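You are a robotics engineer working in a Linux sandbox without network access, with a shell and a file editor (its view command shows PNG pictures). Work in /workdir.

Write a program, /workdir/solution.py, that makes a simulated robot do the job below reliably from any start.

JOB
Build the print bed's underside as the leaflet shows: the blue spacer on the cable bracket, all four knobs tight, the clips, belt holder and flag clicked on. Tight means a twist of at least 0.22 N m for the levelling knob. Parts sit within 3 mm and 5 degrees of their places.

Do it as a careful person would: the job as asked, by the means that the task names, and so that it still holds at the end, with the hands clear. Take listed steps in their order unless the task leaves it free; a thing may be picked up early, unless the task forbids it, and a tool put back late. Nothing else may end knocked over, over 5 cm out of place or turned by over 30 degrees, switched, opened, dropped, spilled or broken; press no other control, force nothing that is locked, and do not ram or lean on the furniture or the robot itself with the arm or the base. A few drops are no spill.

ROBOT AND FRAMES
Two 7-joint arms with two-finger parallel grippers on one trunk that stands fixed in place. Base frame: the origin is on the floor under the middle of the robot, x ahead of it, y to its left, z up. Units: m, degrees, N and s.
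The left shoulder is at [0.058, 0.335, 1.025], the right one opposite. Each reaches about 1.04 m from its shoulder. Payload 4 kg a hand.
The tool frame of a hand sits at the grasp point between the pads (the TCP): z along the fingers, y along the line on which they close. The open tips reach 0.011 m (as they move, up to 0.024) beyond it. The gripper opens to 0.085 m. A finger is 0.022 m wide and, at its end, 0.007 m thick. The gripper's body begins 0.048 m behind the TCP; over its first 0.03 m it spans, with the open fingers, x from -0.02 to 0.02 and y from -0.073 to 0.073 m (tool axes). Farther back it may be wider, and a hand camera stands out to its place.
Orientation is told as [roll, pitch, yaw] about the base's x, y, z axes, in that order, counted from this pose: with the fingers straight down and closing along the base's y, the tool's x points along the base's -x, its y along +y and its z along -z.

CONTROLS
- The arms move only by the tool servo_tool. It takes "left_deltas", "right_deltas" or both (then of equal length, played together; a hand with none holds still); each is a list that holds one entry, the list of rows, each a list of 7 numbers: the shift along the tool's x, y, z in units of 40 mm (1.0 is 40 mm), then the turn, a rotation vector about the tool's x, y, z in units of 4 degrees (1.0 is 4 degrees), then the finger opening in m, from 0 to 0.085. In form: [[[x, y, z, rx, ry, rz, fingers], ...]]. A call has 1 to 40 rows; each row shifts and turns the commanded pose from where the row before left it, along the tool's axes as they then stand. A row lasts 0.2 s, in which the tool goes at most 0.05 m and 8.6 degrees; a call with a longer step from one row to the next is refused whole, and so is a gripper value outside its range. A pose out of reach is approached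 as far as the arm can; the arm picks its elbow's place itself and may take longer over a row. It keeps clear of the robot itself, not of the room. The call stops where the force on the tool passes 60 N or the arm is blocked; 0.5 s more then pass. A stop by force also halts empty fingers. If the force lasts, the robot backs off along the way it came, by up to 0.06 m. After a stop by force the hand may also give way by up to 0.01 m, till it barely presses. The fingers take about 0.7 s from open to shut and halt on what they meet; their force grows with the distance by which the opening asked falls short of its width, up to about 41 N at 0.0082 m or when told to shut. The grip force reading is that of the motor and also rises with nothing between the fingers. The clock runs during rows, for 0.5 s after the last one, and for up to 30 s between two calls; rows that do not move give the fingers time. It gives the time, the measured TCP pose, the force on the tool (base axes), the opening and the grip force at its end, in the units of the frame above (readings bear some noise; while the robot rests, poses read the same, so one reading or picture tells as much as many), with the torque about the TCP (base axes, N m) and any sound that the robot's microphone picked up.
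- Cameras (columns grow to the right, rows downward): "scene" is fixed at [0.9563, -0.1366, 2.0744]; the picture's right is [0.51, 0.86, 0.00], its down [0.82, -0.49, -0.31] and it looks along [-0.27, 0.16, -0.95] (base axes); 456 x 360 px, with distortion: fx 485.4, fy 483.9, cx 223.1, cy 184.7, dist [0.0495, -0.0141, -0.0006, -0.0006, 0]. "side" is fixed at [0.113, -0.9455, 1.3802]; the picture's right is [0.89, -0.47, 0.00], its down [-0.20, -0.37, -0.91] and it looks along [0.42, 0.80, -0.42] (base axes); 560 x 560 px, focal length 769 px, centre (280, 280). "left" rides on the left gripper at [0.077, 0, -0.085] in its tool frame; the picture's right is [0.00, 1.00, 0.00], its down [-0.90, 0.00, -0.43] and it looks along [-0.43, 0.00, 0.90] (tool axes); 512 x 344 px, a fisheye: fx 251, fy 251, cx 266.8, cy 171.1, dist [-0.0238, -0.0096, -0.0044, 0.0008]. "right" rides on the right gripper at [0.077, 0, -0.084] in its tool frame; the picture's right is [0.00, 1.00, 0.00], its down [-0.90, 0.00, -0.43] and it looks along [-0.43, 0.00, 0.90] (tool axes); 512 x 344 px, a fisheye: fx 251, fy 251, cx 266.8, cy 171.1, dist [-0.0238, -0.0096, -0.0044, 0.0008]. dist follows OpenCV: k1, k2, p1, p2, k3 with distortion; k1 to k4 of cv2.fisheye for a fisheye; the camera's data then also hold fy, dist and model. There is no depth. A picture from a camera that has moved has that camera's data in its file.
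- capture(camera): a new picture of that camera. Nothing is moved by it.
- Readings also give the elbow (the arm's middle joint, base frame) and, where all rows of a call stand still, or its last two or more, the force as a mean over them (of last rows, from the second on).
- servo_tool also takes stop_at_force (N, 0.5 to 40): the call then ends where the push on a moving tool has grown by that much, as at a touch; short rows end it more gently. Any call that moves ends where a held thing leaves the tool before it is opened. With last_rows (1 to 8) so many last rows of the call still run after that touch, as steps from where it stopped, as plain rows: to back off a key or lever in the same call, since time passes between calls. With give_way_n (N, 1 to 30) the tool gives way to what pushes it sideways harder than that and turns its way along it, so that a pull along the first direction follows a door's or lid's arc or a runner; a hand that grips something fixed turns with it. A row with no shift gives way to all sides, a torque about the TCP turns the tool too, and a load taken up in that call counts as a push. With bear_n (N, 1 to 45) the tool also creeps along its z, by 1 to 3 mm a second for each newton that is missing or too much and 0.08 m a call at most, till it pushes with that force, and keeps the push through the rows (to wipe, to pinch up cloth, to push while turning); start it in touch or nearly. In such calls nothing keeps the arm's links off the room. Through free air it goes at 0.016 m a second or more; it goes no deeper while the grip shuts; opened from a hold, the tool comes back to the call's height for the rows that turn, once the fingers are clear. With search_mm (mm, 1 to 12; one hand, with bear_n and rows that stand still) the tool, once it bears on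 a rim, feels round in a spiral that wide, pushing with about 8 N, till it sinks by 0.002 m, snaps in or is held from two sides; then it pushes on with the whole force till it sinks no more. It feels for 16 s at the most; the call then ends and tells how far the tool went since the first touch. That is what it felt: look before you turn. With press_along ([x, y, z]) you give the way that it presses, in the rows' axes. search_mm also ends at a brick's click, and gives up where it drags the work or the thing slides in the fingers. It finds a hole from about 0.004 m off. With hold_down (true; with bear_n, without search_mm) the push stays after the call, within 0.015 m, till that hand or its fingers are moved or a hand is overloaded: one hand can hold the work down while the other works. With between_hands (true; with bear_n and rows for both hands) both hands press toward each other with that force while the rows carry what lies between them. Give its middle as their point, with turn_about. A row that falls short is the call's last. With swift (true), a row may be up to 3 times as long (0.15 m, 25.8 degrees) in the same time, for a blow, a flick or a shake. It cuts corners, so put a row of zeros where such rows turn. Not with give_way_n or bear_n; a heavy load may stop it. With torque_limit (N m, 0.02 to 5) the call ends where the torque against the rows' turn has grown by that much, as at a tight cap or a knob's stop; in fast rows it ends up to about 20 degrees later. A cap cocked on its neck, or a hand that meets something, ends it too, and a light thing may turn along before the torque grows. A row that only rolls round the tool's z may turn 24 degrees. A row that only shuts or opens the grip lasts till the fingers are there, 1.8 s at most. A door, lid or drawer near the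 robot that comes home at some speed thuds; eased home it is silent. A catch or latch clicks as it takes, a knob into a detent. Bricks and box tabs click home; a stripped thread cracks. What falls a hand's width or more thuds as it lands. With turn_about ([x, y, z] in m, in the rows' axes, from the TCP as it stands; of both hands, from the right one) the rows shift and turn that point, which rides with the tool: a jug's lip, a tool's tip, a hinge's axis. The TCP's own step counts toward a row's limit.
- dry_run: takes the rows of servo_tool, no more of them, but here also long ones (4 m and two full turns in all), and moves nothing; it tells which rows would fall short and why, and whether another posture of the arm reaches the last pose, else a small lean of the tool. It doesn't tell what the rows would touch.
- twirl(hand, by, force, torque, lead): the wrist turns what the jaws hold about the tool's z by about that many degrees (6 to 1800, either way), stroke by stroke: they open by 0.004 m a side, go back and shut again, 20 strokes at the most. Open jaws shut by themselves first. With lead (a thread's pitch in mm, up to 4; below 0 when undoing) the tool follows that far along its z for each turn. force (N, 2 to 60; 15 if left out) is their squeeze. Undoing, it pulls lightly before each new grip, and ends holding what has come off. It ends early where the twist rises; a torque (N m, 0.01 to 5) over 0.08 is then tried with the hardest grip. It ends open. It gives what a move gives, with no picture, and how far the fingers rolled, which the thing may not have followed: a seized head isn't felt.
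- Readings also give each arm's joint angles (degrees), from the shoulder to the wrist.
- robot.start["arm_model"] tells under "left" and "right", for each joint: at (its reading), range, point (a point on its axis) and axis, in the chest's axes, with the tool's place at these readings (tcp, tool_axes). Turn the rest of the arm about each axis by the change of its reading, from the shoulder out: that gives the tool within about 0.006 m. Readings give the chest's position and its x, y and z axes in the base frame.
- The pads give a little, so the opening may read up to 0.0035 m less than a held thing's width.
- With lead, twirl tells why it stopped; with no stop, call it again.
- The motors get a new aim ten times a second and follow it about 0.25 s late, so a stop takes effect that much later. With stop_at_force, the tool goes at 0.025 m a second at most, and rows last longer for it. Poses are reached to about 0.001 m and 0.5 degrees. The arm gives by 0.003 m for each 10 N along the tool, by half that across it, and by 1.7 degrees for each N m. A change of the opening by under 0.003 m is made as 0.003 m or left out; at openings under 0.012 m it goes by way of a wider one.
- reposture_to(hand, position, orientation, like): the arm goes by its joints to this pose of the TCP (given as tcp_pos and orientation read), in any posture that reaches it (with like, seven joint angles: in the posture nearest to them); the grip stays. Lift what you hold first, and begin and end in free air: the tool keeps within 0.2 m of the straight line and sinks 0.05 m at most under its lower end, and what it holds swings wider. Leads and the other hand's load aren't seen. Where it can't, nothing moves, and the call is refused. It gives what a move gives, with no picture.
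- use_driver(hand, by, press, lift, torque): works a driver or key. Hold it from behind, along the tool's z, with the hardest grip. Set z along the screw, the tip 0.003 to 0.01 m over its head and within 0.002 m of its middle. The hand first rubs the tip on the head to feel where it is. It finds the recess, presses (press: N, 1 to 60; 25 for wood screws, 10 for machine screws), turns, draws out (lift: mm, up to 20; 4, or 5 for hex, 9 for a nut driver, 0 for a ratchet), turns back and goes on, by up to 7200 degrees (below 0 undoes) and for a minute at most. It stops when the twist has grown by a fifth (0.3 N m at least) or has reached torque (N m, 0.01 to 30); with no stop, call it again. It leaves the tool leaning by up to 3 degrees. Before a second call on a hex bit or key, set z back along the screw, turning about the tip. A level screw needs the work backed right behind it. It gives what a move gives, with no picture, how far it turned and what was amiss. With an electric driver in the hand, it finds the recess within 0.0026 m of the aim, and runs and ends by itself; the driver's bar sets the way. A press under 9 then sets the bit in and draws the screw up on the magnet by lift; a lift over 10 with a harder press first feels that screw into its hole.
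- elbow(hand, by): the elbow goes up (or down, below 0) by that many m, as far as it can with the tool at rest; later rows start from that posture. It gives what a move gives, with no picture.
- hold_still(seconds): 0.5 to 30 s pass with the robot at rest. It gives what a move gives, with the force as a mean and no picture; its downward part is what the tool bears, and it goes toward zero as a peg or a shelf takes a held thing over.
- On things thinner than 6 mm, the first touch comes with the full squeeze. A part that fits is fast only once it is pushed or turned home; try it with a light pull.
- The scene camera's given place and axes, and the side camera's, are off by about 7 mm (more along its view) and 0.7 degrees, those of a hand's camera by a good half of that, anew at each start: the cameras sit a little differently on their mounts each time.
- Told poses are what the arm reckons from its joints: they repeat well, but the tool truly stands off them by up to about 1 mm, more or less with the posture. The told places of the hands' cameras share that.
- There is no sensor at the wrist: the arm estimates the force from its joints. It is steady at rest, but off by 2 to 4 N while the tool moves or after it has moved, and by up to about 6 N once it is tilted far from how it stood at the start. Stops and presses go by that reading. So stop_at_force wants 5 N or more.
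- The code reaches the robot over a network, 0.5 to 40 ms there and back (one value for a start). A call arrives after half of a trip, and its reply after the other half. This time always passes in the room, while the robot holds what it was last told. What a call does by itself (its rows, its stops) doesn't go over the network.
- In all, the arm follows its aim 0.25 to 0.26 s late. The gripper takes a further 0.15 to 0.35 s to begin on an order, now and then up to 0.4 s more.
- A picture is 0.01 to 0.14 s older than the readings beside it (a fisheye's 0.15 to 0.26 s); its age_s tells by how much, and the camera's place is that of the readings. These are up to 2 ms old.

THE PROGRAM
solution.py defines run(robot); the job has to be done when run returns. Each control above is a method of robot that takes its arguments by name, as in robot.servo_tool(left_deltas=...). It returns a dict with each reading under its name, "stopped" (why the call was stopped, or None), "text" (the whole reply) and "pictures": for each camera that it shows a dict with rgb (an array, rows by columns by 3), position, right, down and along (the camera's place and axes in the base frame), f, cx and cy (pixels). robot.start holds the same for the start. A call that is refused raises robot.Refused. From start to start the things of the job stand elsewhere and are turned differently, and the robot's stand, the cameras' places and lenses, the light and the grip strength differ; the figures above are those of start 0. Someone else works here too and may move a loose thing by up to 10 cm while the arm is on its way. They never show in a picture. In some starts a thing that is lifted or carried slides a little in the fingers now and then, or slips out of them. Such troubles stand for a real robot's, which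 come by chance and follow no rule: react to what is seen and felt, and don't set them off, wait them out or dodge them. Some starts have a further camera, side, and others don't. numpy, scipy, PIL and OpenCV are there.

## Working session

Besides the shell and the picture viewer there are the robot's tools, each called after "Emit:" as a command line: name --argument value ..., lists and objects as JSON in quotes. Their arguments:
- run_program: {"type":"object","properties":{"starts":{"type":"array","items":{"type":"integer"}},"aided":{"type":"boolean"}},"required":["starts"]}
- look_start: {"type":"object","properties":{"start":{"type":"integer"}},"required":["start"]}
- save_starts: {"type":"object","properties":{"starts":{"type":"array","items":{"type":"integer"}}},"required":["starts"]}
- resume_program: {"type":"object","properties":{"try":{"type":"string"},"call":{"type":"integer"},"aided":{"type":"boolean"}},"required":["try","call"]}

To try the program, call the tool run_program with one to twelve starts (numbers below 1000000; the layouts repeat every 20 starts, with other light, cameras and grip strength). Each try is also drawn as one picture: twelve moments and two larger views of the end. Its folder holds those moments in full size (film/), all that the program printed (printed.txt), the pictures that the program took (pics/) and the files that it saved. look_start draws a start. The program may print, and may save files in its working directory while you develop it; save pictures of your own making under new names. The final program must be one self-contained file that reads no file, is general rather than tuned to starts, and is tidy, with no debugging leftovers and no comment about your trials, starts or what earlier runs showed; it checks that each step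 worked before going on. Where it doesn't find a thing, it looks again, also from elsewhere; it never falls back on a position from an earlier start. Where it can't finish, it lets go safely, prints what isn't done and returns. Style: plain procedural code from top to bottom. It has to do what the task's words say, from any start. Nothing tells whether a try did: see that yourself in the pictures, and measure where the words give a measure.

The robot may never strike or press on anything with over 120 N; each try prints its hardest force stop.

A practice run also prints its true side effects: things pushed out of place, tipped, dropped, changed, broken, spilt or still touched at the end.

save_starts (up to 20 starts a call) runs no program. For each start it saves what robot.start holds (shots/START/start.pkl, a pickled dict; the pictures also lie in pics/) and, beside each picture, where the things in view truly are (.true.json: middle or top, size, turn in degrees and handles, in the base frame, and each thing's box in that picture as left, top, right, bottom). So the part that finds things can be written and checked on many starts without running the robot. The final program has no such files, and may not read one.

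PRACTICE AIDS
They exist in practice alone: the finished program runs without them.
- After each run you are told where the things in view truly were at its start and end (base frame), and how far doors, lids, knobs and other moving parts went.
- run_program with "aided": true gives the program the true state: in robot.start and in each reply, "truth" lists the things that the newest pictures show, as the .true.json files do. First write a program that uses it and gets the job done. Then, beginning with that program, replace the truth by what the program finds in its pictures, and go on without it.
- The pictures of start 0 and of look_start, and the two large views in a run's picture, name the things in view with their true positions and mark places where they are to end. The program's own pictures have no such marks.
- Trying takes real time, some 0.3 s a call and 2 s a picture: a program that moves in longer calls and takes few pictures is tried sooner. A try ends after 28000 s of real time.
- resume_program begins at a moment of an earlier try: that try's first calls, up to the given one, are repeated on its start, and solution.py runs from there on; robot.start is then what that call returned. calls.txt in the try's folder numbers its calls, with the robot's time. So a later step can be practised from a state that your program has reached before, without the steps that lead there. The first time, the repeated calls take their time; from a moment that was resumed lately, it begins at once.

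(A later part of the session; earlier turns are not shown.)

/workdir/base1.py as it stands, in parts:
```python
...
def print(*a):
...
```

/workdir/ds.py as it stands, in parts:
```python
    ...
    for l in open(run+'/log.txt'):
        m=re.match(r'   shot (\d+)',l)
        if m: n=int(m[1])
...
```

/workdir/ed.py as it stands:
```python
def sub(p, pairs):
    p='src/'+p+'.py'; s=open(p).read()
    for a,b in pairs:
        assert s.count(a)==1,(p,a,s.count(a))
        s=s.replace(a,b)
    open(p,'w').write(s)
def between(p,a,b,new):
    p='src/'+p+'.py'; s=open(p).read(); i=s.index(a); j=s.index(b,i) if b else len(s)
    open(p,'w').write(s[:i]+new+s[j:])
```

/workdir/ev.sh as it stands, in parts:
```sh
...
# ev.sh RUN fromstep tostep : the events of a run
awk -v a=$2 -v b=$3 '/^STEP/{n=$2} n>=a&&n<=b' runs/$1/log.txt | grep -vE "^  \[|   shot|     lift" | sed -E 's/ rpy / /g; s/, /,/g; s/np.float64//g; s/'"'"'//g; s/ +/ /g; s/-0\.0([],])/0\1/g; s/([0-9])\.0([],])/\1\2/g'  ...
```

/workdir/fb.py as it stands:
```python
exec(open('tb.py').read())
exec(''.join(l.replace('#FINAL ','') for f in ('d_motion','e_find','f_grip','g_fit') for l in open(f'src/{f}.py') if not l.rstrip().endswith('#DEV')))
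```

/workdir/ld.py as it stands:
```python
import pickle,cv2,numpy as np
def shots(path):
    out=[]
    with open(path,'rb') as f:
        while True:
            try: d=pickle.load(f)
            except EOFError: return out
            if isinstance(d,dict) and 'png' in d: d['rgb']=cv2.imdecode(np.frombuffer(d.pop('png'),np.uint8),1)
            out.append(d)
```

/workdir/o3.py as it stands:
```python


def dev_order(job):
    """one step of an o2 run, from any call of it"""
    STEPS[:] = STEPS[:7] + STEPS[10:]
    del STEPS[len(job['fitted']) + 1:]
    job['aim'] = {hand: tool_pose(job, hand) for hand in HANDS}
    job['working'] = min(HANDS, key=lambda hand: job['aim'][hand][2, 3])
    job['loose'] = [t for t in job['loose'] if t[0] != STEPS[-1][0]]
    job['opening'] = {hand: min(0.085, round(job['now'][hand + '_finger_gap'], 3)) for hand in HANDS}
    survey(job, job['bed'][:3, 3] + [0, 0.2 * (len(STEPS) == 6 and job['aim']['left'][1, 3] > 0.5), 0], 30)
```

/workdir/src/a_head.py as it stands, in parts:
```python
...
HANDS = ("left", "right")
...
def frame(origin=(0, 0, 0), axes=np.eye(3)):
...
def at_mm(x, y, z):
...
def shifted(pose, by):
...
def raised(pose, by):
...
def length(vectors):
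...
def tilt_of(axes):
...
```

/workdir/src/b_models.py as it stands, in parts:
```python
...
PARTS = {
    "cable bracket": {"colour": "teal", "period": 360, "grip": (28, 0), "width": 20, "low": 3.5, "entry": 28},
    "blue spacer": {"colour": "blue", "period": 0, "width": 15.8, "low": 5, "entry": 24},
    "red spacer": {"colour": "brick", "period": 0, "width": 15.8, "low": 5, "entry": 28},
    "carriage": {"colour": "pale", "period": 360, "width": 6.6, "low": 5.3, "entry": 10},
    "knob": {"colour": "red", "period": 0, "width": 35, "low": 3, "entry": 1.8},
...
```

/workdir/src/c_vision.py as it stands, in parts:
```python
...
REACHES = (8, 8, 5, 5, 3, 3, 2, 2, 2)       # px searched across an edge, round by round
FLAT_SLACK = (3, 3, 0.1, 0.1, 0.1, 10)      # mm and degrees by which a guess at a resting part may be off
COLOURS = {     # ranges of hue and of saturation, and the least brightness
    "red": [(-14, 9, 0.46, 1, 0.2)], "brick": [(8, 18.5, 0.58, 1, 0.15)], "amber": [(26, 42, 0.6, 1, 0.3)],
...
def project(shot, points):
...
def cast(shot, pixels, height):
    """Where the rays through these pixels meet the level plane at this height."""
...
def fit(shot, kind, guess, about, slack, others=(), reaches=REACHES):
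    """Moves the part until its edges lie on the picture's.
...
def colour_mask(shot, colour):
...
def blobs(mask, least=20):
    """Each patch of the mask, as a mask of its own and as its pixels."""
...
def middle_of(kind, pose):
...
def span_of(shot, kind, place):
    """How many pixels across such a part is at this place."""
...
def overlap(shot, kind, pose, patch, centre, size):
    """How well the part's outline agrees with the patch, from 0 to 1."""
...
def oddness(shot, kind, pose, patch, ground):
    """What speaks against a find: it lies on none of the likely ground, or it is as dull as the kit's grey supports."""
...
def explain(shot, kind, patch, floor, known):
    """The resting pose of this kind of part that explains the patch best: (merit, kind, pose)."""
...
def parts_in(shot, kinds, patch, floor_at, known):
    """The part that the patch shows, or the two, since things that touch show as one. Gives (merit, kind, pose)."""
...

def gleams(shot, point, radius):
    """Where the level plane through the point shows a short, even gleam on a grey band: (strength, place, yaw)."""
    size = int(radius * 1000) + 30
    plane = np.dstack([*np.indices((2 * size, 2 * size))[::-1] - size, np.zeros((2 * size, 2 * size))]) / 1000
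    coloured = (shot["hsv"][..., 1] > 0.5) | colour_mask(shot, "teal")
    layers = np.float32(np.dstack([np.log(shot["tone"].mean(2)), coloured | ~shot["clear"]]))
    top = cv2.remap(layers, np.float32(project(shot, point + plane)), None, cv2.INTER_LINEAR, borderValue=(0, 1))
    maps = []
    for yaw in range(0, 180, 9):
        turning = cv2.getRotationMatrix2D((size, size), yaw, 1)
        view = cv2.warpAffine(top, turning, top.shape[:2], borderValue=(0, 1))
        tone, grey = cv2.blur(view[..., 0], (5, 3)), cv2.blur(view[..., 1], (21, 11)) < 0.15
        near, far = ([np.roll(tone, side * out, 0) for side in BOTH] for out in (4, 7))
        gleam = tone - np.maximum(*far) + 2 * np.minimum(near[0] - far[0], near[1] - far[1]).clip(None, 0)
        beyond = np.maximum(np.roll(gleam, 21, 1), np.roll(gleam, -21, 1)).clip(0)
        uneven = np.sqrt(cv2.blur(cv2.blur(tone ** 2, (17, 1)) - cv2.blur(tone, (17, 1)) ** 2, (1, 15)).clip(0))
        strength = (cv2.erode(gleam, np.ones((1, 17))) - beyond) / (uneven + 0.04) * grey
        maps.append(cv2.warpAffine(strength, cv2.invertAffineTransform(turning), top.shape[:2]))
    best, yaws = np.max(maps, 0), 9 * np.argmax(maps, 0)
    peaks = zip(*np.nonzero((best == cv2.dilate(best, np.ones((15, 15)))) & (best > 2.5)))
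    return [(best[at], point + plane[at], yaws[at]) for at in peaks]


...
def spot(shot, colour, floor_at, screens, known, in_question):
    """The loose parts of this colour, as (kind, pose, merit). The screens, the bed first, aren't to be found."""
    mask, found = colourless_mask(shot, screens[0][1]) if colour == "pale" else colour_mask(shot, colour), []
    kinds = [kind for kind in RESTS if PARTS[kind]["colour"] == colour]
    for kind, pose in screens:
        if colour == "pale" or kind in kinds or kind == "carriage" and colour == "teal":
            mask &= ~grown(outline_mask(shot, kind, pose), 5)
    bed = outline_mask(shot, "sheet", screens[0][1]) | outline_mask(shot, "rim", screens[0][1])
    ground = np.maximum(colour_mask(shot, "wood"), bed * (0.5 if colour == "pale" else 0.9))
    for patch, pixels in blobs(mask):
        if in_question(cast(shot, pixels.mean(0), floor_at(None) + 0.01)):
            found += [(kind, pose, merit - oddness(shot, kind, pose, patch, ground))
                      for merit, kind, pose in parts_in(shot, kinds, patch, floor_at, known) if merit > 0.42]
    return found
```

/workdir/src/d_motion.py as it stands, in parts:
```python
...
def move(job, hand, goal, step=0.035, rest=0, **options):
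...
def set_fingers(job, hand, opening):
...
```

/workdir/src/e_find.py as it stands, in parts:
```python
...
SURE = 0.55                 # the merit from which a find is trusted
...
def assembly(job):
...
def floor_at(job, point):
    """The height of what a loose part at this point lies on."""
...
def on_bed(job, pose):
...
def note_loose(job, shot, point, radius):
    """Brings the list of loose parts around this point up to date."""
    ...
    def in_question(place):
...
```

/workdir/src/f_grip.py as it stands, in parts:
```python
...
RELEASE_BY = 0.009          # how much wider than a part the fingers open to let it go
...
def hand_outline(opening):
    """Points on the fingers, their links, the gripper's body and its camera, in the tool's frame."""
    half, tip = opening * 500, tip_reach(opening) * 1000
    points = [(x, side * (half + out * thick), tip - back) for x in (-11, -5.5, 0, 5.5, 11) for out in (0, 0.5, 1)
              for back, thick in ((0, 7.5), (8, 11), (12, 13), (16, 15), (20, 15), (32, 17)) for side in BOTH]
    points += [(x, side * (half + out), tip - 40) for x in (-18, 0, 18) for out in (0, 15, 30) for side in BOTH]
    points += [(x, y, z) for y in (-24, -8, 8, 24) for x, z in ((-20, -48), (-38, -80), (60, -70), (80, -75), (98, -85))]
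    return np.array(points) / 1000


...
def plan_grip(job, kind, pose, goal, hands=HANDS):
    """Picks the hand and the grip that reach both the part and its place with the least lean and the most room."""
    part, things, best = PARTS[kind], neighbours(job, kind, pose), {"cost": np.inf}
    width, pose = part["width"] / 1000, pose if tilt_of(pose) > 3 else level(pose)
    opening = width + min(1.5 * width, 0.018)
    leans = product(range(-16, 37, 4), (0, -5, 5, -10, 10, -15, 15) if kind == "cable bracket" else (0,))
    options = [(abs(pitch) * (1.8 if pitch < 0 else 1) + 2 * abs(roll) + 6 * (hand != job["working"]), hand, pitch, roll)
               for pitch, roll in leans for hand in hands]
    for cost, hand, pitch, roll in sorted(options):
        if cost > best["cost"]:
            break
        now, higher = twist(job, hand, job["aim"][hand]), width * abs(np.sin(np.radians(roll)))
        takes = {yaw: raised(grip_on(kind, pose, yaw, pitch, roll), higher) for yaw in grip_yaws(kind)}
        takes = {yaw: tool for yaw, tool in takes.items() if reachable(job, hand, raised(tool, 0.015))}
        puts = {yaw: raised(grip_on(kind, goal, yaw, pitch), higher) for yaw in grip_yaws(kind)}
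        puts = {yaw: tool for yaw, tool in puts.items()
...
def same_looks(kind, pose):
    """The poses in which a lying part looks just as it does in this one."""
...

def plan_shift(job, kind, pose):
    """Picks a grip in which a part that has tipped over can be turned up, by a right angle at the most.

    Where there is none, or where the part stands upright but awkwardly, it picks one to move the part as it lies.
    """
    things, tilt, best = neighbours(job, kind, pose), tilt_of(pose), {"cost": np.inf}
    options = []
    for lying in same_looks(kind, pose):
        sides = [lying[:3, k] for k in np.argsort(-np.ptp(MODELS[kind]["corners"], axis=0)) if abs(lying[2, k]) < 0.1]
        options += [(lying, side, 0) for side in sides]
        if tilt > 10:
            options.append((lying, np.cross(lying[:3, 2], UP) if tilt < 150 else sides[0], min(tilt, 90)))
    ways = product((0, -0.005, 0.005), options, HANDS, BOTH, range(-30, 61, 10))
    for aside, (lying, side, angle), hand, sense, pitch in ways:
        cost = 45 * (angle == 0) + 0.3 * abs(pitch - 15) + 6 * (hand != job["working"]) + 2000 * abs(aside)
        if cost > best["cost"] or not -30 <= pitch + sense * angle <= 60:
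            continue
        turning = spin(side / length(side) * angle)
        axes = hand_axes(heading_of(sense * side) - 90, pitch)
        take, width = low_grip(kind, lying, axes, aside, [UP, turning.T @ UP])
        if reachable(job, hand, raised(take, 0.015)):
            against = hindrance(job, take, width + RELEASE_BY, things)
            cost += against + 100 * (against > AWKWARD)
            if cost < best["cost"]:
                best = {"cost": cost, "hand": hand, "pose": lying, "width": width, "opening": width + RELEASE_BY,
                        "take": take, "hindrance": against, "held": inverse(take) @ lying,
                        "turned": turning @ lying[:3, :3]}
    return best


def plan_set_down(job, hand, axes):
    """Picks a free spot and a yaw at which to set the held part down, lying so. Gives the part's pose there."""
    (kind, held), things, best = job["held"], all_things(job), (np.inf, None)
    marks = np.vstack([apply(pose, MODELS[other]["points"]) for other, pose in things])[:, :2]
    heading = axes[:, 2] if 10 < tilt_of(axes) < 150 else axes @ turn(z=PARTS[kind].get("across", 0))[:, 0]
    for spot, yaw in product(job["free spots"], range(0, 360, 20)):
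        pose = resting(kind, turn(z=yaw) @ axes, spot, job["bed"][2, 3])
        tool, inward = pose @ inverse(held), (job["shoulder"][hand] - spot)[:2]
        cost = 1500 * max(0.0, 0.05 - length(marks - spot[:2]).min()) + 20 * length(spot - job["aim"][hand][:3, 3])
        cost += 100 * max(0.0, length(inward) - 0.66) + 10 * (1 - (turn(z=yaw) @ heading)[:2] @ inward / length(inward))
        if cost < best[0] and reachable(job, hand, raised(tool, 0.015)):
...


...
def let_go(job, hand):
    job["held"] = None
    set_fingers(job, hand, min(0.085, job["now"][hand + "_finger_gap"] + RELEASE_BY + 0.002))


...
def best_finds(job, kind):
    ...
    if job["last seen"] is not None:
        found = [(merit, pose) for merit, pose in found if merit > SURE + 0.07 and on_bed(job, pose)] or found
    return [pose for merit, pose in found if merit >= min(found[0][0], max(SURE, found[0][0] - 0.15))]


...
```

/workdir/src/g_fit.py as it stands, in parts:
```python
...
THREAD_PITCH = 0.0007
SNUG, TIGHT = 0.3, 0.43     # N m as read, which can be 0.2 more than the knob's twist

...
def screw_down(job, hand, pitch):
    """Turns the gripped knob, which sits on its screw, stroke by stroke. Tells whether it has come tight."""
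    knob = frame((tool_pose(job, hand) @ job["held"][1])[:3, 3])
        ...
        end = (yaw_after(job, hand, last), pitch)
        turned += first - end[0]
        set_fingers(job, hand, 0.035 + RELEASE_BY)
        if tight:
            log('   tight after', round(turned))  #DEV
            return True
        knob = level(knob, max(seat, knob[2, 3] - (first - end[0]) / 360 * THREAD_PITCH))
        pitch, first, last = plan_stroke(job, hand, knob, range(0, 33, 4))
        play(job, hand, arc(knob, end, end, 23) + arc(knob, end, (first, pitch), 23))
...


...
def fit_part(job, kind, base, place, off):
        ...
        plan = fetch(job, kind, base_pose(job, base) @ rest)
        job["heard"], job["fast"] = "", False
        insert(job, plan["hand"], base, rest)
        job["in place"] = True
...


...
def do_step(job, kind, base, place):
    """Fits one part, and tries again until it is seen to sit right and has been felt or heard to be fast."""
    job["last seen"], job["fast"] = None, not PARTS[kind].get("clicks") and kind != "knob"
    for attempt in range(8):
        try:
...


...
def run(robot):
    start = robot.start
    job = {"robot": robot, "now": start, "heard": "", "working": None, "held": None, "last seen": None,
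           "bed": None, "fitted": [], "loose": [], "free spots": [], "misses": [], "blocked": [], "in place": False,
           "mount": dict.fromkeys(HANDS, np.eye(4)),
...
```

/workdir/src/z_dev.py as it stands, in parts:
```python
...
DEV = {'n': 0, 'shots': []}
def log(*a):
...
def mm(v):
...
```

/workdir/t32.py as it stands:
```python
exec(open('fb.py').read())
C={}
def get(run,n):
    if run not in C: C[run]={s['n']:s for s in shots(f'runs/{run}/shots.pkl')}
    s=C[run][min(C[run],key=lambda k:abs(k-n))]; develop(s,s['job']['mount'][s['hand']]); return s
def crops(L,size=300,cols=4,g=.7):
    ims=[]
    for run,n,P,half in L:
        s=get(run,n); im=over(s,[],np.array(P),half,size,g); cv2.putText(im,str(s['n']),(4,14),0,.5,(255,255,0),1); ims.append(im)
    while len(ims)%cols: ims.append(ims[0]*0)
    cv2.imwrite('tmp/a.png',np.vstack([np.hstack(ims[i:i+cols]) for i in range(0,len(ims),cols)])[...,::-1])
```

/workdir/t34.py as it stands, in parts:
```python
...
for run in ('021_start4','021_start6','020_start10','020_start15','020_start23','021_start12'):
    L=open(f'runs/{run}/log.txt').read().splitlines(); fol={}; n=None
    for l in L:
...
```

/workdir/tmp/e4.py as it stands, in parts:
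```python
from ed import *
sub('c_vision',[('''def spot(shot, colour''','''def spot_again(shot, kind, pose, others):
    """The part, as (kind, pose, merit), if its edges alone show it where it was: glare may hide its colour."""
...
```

View /workdir/start0/pics/000_scene.png

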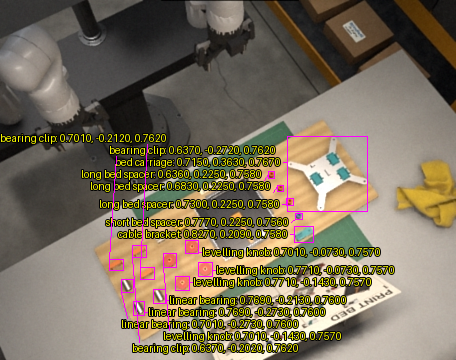

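```bash
cd /workdir && awk '/^STEP 6/,/^STEP 7/' runs/028_start24/log.txt | grep -E "shot|seen" | sed -E "s/np.float64//g; s/, /,/g; s/'//g" | cut -c1-150 | head -24; cat > t39.py <<'E'
exec(open('t32.py').read())
import re
L=[]
for run,P in (('028_start24',(.758,.103,.767)),('028_start31',(.757,.112,.772))):
    t=open(f'runs/{run}/log.txt').read(); t=t[t.index('STEP 6'):t.index('STEP 7')]; t=t[t.index('DROP'):]
    ns=[int(x) for x in re.findall(r'shot (\d+)',t)][:6]
    L+=[(run,n,P,45) for n in ns]
crops(L,220,6)
E
python t39.py
```

```text
   shot 155 left
   seen [(knob,[699.9,-74.3,748.3],-3,0,0.71),(knob,[699.9,-74.3,748.3],-3,0,0.56)]
   shot 164 left
   shot 167 left
   shot 170 left
   seen [(knob,[760.7,102.8,752.3],0,0,0.57),(flag,[671.7,157.0,759.7],-90,90,0.42)]
   shot 172 left
   seen [(knob,[699.7,-144.4,748.3],1,0,0.75),(knob,[699.7,-144.4,748.3],1,0,0.56)]
   shot 177 left
   shot 184 left
   shot 187 left
   shot 190 left
   seen [(knob,[682.0,223.6,748.3],-178,0,0.72),(knob,[760.7,101.8,752.3],-1,0,0.63),(knob,[682.0,223.6,748.3],-178,0,0.56)]
   shot 193 left
   seen [(knob,[758.7,104.9,752.3],-2,0,0.51)]
   shot 196 left
   seen [(knob,[682.2,223.5,748.3],-176,0,0.73),(knob,[770.4,-73.2,748.2],-1,0,0.7),(knob,[759.2,103.7,752.3],0,0,0.6),(knob,[770.5,-73.2,748.2],-1,0,
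   shot 198 left
   seen [(knob,[682.3,222.8,748.3],-177,0,0.74),(knob,[682.3,222.8,748.3],-177,0,0.56)]
   shot 203 left
   shot 280 left
```

View /workdir/tmp/a.png

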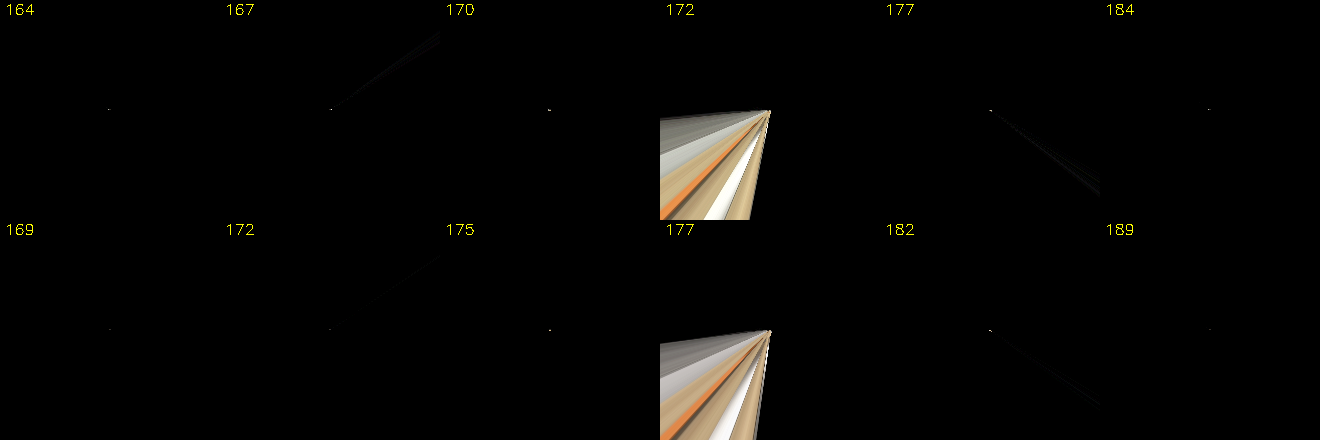

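```bash
cd /workdir && sed -i 's/(run,n,P,45)/(run,n,P,.045)/' t39.py && python t39.py
```

```text
(no output)
```

View /workdir/tmp/a.png

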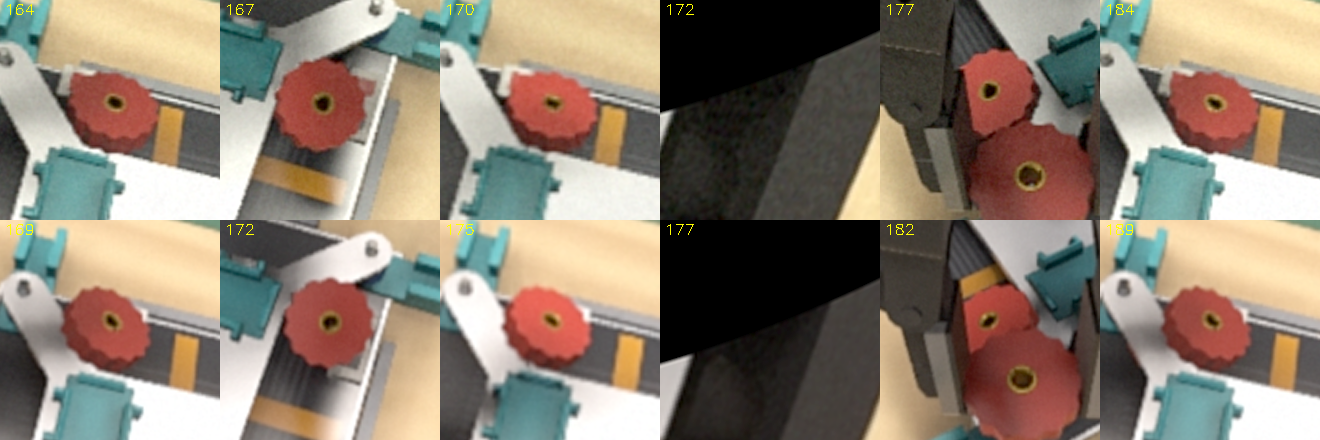

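```bash
cd /workdir && cat > t40.py <<'E'
exec(open('t32.py').read())
for run,P,ns in (('028_start24',(.758,.103,.767),(170,190,193,196)),('028_start31',(.757,.112,.772),(175,195,198,205)),('028_start27',(.765,.095,.765),(203,206))):
  for n in ns:
    s=get(run,n); J=s['job']; c=project(s,np.array(P))
    ps=[(p,px) for p,px in blobs(colour_mask(s,'red')) if length(px.mean(0)-c)<25]
    if not ps: print(run,s['n'],'none'); continue
    patch,px=ps[0]; centre=px.mean(0); fl=J['bed'][2,3]+.004
    m,k,pose=explain(s,'knob',patch,fl,[]); span=span_of(s,'knob',np.array(P)); out=f"{run[-2:]} {s['n']} {m:.2f} {mm(middle_of(k,pose))} t{tilt_of(pose):.0f}"
    best=(0,None); eye=s['camera'][:3,3]
    for lift in (0,.005,.01):
        ray=eye-middle_of(k,pose); g=shifted(pose,ray*lift/ray[2])
        f,sup=fit(s,k,g,frame(middle_of(k,g)),[3,3,3,8,8,10],assembly(J),REACHES[3:])
        best=max(best,((overlap(s,k,f,patch,centre,span)+sup)/2,f),key=itemgetter(0))
    print(out,'-> %.2f'%best[0],mm(middle_of(k,best[1])),round(tilt_of(best[1])))
E
python t40.py
```

```text
Traceback (most recent call last):
  File "/workdir/t40.py", line 8, in <module>
    m,k,pose=explain(s,'knob',patch,fl,[]); span=span_of(s,'knob',np.array(P)); out=f"{run[-2:]} {s['n']} {m:.2f} {mm(middle_of(k,pose))} t{tilt_of(pose):.0f}"
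                                                                                                                   ^^
NameError: name 'mm' is not defined. Did you mean: 'm'?
```

```bash
cd /workdir && sed -i '1a mm=lambda v: np.round(np.array(v)*1000,1).tolist()' t40.py && python t40.py
```

```text
24 170 0.58 [760.7, 102.8, 760.3] t0 -> 0.67 [757.8, 102.7, 762.6] 15
24 190 0.59 [760.8, 101.7, 760.3] t0 -> 0.71 [758.5, 102.2, 761.2] 16
24 193 0.46 [760.5, 106.1, 762.2] t28 -> 0.56 [756.4, 104.7, 769.1] 30
24 196 0.62 [759.2, 103.7, 760.3] t0 -> 0.65 [753.3, 103.1, 770.8] 7
31 175 0.61 [760.3, 115.8, 762.6] t28 -> 0.76 [755.3, 114.5, 771.8] 24
31 195 0.60 [760.5, 116.0, 762.6] t28 -> 0.74 [755.3, 114.7, 771.6] 24
31 198 0.50 [761.8, 118.2, 762.6] t28 -> 0.70 [754.8, 115.0, 772.5] 24
31 205 0.60 [760.9, 115.3, 762.6] t28 -> 0.73 [756.2, 113.5, 771.3] 23
27 203 0.66 [769.2, 87.5, 763.0] t28 -> 0.74 [768.5, 87.1, 763.6] 24
27 206 0.66 [769.1, 87.3, 763.0] t28 -> 0.73 [769.4, 87.2, 762.5] 26
```

```bash
cd /workdir && cat > tmp/e.py <<'E'
from ed import *
sub('g_fit',[
("SNUG, TIGHT = 0.3, 0.43 ", "LEAST_TURN = 1500           # a knob that resists sooner has met something and isn't down\nSNUG, TIGHT = 0.3, 0.43 "),
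("""        turned += first - end[0]
        set_fingers(job, hand, 0.035 + RELEASE_BY)
        if tight:
            log('   tight after', round(turned))  #DEV
            return True
""","""        turned += first - end[0]
        job["turned"] += first - end[0]
        set_fingers(job, hand, 0.035 + RELEASE_BY)
        if tight:
            log('   tight after', round(turned))  #DEV
            return job["turned"] > LEAST_TURN
"""),
("""Tells whether it has come tight.""","""Tells whether it is down and tight."""),
("""        job["heard"], job["fast"] = "", False
""","""        job["heard"], job["turned"], job["fast"] = "", 0.0, False
"""),
("""    job = {"robot": robot, "now": start, "heard": "", "working": None, "held": None, "last seen": None,
""","""    job = {"robot": robot, "now": start, "heard": "", "turned": 0.0, "working": None, "held": None, "last seen": None,
"""),
("""    job["last seen"], job["fast"] = None, not PARTS[kind].get("clicks") and kind != "knob"
""","""    job["last seen"], job["turned"], job["fast"] = None, 0.0, not PARTS[kind].get("clicks") and kind != "knob"
"""),
])
sub('f_grip',[
("""    points += [(x, y, z) for y in (-24, -8, 8, 24) for x, z in ((-20, -48), (-38, -80), (60, -70), (80, -75), (98, -85))]
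""","""    profile = [(-20, -48), (-38, -80), (60, -70), (80, -75), (98, -85)]
    points += [(x, y, z) for y in (-24, -8, 8, 24) for x, z in profile]
"""),
("""    options = [(abs(pitch) * (1.8 if pitch < 0 else 1) + 2 * abs(roll) + 6 * (hand != job["working"]), hand, pitch, roll)
""","""    options = [(max(pitch, -1.8 * pitch) + 2 * abs(roll) + 6 * (hand != job["working"]), hand, pitch, roll)
"""),
("""    job["held"] = None
    set_fingers(job, hand, min(0.085, job["now"][hand + "_finger_gap"] + RELEASE_BY + 0.002))
""","""    \"\"\"Opens the fingers and rises a little, so that they don't sink onto what the part rests on.\"\"\"
    job["held"], job["opening"][hand] = None, min(0.085, job["now"][hand + "_finger_gap"] + RELEASE_BY + 0.002)
    move(job, hand, raised(job["aim"][hand], 0.001), rest=1)
"""),
("""    options = []
    for lying in same_looks(kind, pose):
""","""    options, room = [], {hand: min((far_for(job, hand, spot) for spot in job["free spots"]), default=0) for hand in HANDS}
    for lying in same_looks(kind, pose):
"""),
("""        cost = 45 * (angle == 0) + 0.3 * abs(pitch - 15) + 6 * (hand != job["working"]) + 2000 * abs(aside)
""","""        cost = (45 + room[hand]) * (angle == 0) + 0.3 * abs(pitch - 15) + 6 * (hand != job["working"]) + 2000 * abs(aside)
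"""),
("""def plan_shift(job, kind, pose):
""","""def far_for(job, hand, spot):
    \"\"\"What counts against a spot at which this hand can't lean freely.\"\"\"
    return 100 * max(0.0, length((spot - job["shoulder"][hand])[:2]) - 0.66)


def plan_shift(job, kind, pose):
"""),
("""        cost += 100 * max(0.0, length(inward) - 0.66) + 10 *""","""        cost += far_for(job, hand, spot) + 10 *"""),
("""        found = [(merit, pose) for merit, pose in found if merit > SURE + 0.07 and on_bed(job, pose)] or found
""","""        least = SURE + 0.07 * (PARTS[kind]["colour"] == "pale")
        found = [(merit, pose) for merit, pose in found if merit > least and on_bed(job, pose)] or found
"""),
])
sub('c_vision',[
("""def gleams(shot, point, radius):
""","""def perched(shot, kind, pose, patch, others):
    \"\"\"The part as it lies aslant on something higher than its floor: (merit, kind, pose).\"\"\"
    middle, best = middle_of(kind, pose), (0.0, kind, pose)
    ray, centre, span = shot["camera"][:3, 3] - middle, project(shot, middle), span_of(shot, kind, middle)
    for lift in np.outer((0, 0.005, 0.01), ray / ray[2]):
        found, support = fit(shot, kind, shifted(pose, lift), frame(middle + lift), [3, 3, 3, 8, 8, 10], others, REACHES[3:])
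        best = max(best, ((overlap(shot, kind, found, patch, centre, span) + support) / 2 - 0.07, kind, found), key=itemgetter(0))
    return best


def gleams(shot, point, radius):
"""),
("""        if in_question(cast(shot, pixels.mean(0), floor_at(None) + 0.01)):
            found += [(kind, pose, merit - oddness(shot, kind, pose, patch, ground))
                      for merit, kind, pose in parts_in(shot, kinds, patch, floor_at, known) if merit > 0.42]
""","""        place = cast(shot, pixels.mean(0), floor_at(None) + 0.01)
        parts = parts_in(shot, kinds, patch, floor_at, known) if in_question(place) else []
        parts = [part for part in parts if part[0] > 0.42]
        if len(parts) == 1 and colour != "pale" and floor_at(place) > floor_at(None):
            parts = [max(parts[0], perched(shot, *parts[0][1:], patch, screens[1:]), key=itemgetter(0))]
        found += [(kind, pose, merit - oddness(shot, kind, pose, patch, ground)) for merit, kind, pose in parts]
"""),
])
E
cp -r src tmp/src_028; PYTHONPATH=. python tmp/e.py; awk 'length>120 && !/#DEV$/ {print FILENAME": "FNR": "$0}' src/[a-y]*.py; cat t36.py | head -30
```

```text
src/c_vision.py: 412:         found, support = fit(shot, kind, shifted(pose, lift), frame(middle + lift), [3, 3, 3, 8, 8, 10], others, REACHES[3:])
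src/c_vision.py: 413:         best = max(best, ((overlap(shot, kind, found, patch, centre, span) + support) / 2 - 0.07, kind, found), key=itemgetter(0))
src/f_grip.py: 120:     options, room = [], {hand: min((far_for(job, hand, spot) for spot in job["free spots"]), default=0) for hand in HANDS}
src/f_grip.py: 128:         cost = (45 + room[hand]) * (angle == 0) + 0.3 * abs(pitch - 15) + 6 * (hand != job["working"]) + 2000 * abs(aside)
exec(open('fb.py').read())
def pstr(P): return f"{np.round(P[:3,3]*1000,1).tolist()} {np.round(Rotation.from_matrix(P[:3,:3]).as_euler('xyz',degrees=True),0).tolist()}"
for run,k,kind,pose in (('021_start4',9,'bearing',F(698.7,8.2,-1,5)),('021_start2',9,'bearing',F(742,12.4,135.7,5)),('021_start15',14,'flag',F(648.3,1.7,0,4))):
    j=dict([st for n,st in shots(f'runs/{run}/states.pkl') if len(st['fitted'])==k][0]); j['blocked']=[]
    j['loose']=[t for t in j['loose'] if t[0]!=kind]
    goal=j['bed']@at_mm(0,-37,27.5); t=time.time()
    p=plan_grip(j,kind,pose,goal); print(run,'grip',p.get('hand'),p.get('pitch'),p['cost'],p.get('hindrance'),round(time.time()-t,1))
    p=plan_shift(j,kind,pose); print('  shift',p.get('hand'),p['cost'],p.get('hindrance'),pstr(p['take']),p['width'],round(time.time()-t,1))
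for run,ns in (('021_start6',(335,337,364,372,385,389)),('021_start15',(484,486,488,504)),('021_start2',(597,599,604)),('021_start4',(859,865,872,889,891))):
  for s in [s for s in shots(f'runs/{run}/shots.pkl') if s['n'] in ns]:
    j=dict(s['job']); j['misses']=[]; develop(s,j['mount'][s['hand']]); t=time.time()
    if run=='021_start4': j['bed']=F(691.7,74.3,-.8)
    F_=note_loose(j,s,np.array([.67,.05,.749]),.12)
    print(run,s['n'],round(time.time()-t,1),[(k[:4],(p[:3,3]*1000).round().astype(int).tolist(),round(yaw_of(p)),round(tilt_of(p)),round(float(m),2)) for k,p,m in F_ if m>.35])
```

```bash
cd /workdir && cat > tmp/e.py <<'E'
from ed import *
sub('c_vision',[
("""        found, support = fit(shot, kind, shifted(pose, lift), frame(middle + lift), [3, 3, 3, 8, 8, 10], others, REACHES[3:])
        best = max(best, ((overlap(shot, kind, found, patch, centre, span) + support) / 2 - 0.07, kind, found), key=itemgetter(0))
""","""        found, support = fit(shot, kind, shifted(pose, lift), frame(middle + lift), FREE_SLACK, others, REACHES[3:])
        merit = (overlap(shot, kind, found, patch, centre, span) + support) / 2 - 0.07
        best = max(best, (merit, kind, found), key=itemgetter(0))
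"""),
("COLOURS = {     #","FREE_SLACK = (3, 3, 3, 8, 8, 10)\nCOLOURS = {     #"),
])
sub('f_grip',[
("""    options, room = [], {hand: min((far_for(job, hand, spot) for spot in job["free spots"]), default=0) for hand in HANDS}
""","""    moving = {hand: 45 + min((far_for(job, hand, spot) for spot in job["free spots"]), default=0) for hand in HANDS}
    options = []
"""),
("(45 + room[hand]) * (angle == 0)","moving[hand] * (angle == 0)"),
])
E
PYTHONPATH=. python tmp/e.py; awk 'length>120 && !/#DEV$/ {print FILENAME": "FNR": "$0}' src/[a-y]*.py
cat > t41.py <<'E'
exec(open('t32.py').read())
def pstr(P): return f"{np.round(P[:3,3]*1000,1).tolist()} {np.round(Rotation.from_matrix(P[:3,:3]).as_euler('xyz',degrees=True),0).tolist()}"
for run,ns in (('028_start24',(170,190,193,196)),('028_start31',(175,195,198,205)),('028_start27',(203,206))):
  for n in ns:
    s=get(run,n); j=dict([st for _,st in shots(f'runs/{run}/states.pkl') if len(st['fitted'])==6][0]); j.update(s['job']); j['misses']=[]; t=time.time()
    F_=note_loose(j,s,np.array([.75,.1,.749]),.09)
    print(run,s['n'],round(time.time()-t,1),[(k[:4],(middle_of(k,p)*1000).round().astype(int).tolist(),round(tilt_of(p)),round(float(m),2)) for k,p,m in F_ if m>.35])
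    for k,p,m in F_[:1]:
        if k=='knob' and n in (170,175,203):
            g=plan_grip(j,k,p,j['bed']@at_mm(75,75,31)) if tilt_of(p)<25 else {}; q=plan_shift(j,k,p)
            print('   grip',g.get('hindrance'),'shift',q.get('hindrance'),'take' in q and pstr(q['take']))
E
python t41.py
```

```text
028_start24 170 0.2 [('knob', [758, 103, 763], 15, 0.59)]
   grip 34.17378158771919 shift 41.613438969824806 [752.4, 102.9, 780.7] [180.0, -20.0, -1.0]
028_start24 190 0.3 [('knob', [758, 102, 762], 17, 0.63)]
028_start24 193 0.3 [('knob', [759, 105, 760], 0, 0.51)]
028_start24 196 0.2 [('knob', [759, 104, 760], 0, 0.6)]
028_start31 175 0.2 [('knob', [755, 115, 772], 24, 0.67)]
   grip 0.0 shift 36.548714889886504 [752.7, 117.2, 793.3] [180.0, -20.0, -47.0]
028_start31 195 0.2 [('knob', [755, 115, 772], 24, 0.65)]
028_start31 198 0.3 [('knob', [755, 115, 771], 23, 0.6)]
028_start31 205 0.3 [('knob', [756, 113, 771], 23, 0.64)]
028_start27 203 0.2 [('knob', [769, 87, 764], 24, 0.66)]
   grip 15.342533594744982 shift 41.17042289526823 [768.1, 90.7, 785.1] [180.0, -20.0, -84.0]
028_start27 206 0.3 [('knob', [769, 87, 763], 28, 0.69), ('knob', [769, 87, 763], 28, 0.56)]
```

```bash
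cd /workdir; for s in 31 24; do awk '/^STEP 6/,/^STEP 7/' runs/028_start$s/log.txt | grep -A3 -m1 "SETBACK" | cut -c1-60; done; grep "^STEP 4" runs/028_start25/log.txt; python build.py 028_start31 6 o3.py; python lint.py | head
```

```text
  SETBACK it slipped out of the fingers
  [165] t284.1 l  2  [762.1, 147.3, 819.3] [0.0, 8.0, -120.1
  [166] t285.4 l  2  [762.1, 147.2, 819.3] [0.0, 8.0, -120.1
  [167] t292.5 l  32  [752.1, 147.0, 867.5] [0.1, -5.0, 15.2
  SETBACK it slipped out of the fingers
  [160] t285.2 l  2  [763.6, 145.4, 818.8] [0.6, 8.2, -120.2
  [161] t286.5 l  2  [763.6, 145.5, 818.8] [0.6, 8.2, -120.2
  [162] t293.4 l  32  [752.3, 145.3, 867.3] [0.2, -5.0, 15.2
STEP 4 red spacer call 145 t 251.1
resume at call 158
1937 lines
unused local curved in prism
unused local edge in make_model
unused local least in blobs
unused local labels in blobs
unused local stats in blobs
unused local shot in floors_under
unused local pixel in floors_under
unused local floor_at in floors_under
unused local yaws in gleams
unused local out in genexpr
```

Emit:
resume_program --try "028_start31" --call 166

```text
start 31: the program ran to its end; ended at 513 s after 83 calls; force stops 0; side effects: none; picture: runs/029_start31/film.png
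truly, at the start (base frame, m): cable bracket middle [0.827, 0.209, 0.758], turned -180.0 degrees; short bed spacer middle [0.777, 0.225, 0.756], turned -90.0 degrees; long bed spacer middle [0.73, 0.225, 0.758], turned -90.0 degrees; long bed spacer middle [0.683, 0.225, 0.758], turned -90.0 degrees; long bed spacer middle [0.636, 0.225, 0.758], turned -90.0 degrees; bed carriage middle [0.715, 0.363, 0.767], turned -90.0 degrees; linear bearing middle [0.769, -0.213, 0.76], turned -90.0 degrees; linear bearing middle [0.769, -0.273, 0.76], turned -90.0 degrees; linear bearing middle [0.701, -0.273, 0.76], turned -90.0 degrees; levelling knob middle [0.771, -0.073, 0.757], turned -90.0 degrees; levelling knob middle [0.771, -0.143, 0.757], turned -90.0 degrees; levelling knob middle [0.701, -0.073, 0.757], turned -90.0 degrees; levelling knob middle [0.701, -0.143, 0.757], turned -90.0 degrees; bearing clip middle [0.637, -0.202, 0.762], turned -90.0 degrees; bearing clip middle [0.637, -0.272, 0.762], turned -90.0 degrees; bearing clip middle [0.701, -0.212, 0.762], turned -90.0 degrees
truly, at the end (base frame, m): cable bracket middle [0.781, 0.149, 0.758], turned -92.0 degrees; short bed spacer middle [0.765, 0.149, 0.764], turned -107.0 degrees; long bed spacer middle [0.615, 0.151, 0.762], turned 43.0 degrees; long bed spacer middle [0.613, 0.0, 0.762], turned 33.0 degrees; long bed spacer middle [0.763, -0.001, 0.762], turned -104.0 degrees; bed carriage middle [0.689, 0.075, 0.777], turned -91.0 degrees; linear bearing middle [0.769, -0.213, 0.76], turned -90.0 degrees; linear bearing middle [0.769, -0.273, 0.76], turned -90.0 degrees; linear bearing middle [0.701, -0.273, 0.76], turned -90.0 degrees; levelling knob middle [0.77, -0.073, 0.757], turned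 -90.0 degrees; levelling knob middle [0.77, -0.143, 0.757], turned -90.0 degrees; levelling knob middle [0.765, 0.149, 0.783], turned -69.0 degrees; levelling knob middle [0.7, -0.143, 0.757], turned -90.0 degrees; bearing clip middle [0.637, -0.202, 0.762], turned -90.0 degrees; bearing clip middle [0.637, -0.272, 0.762], turned -90.0 degrees; bearing clip middle [0.701, -0.212, 0.762], turned -90.0 degrees
All parts are fitted.
```

```bash
cd /workdir; python build.py && python lint.py | grep -v "unused local"
```

```text
1926 lines
unused globals ['SCREW_TOP', 'make_model', 'run']
long lines [1884, 1887, 1904]
```

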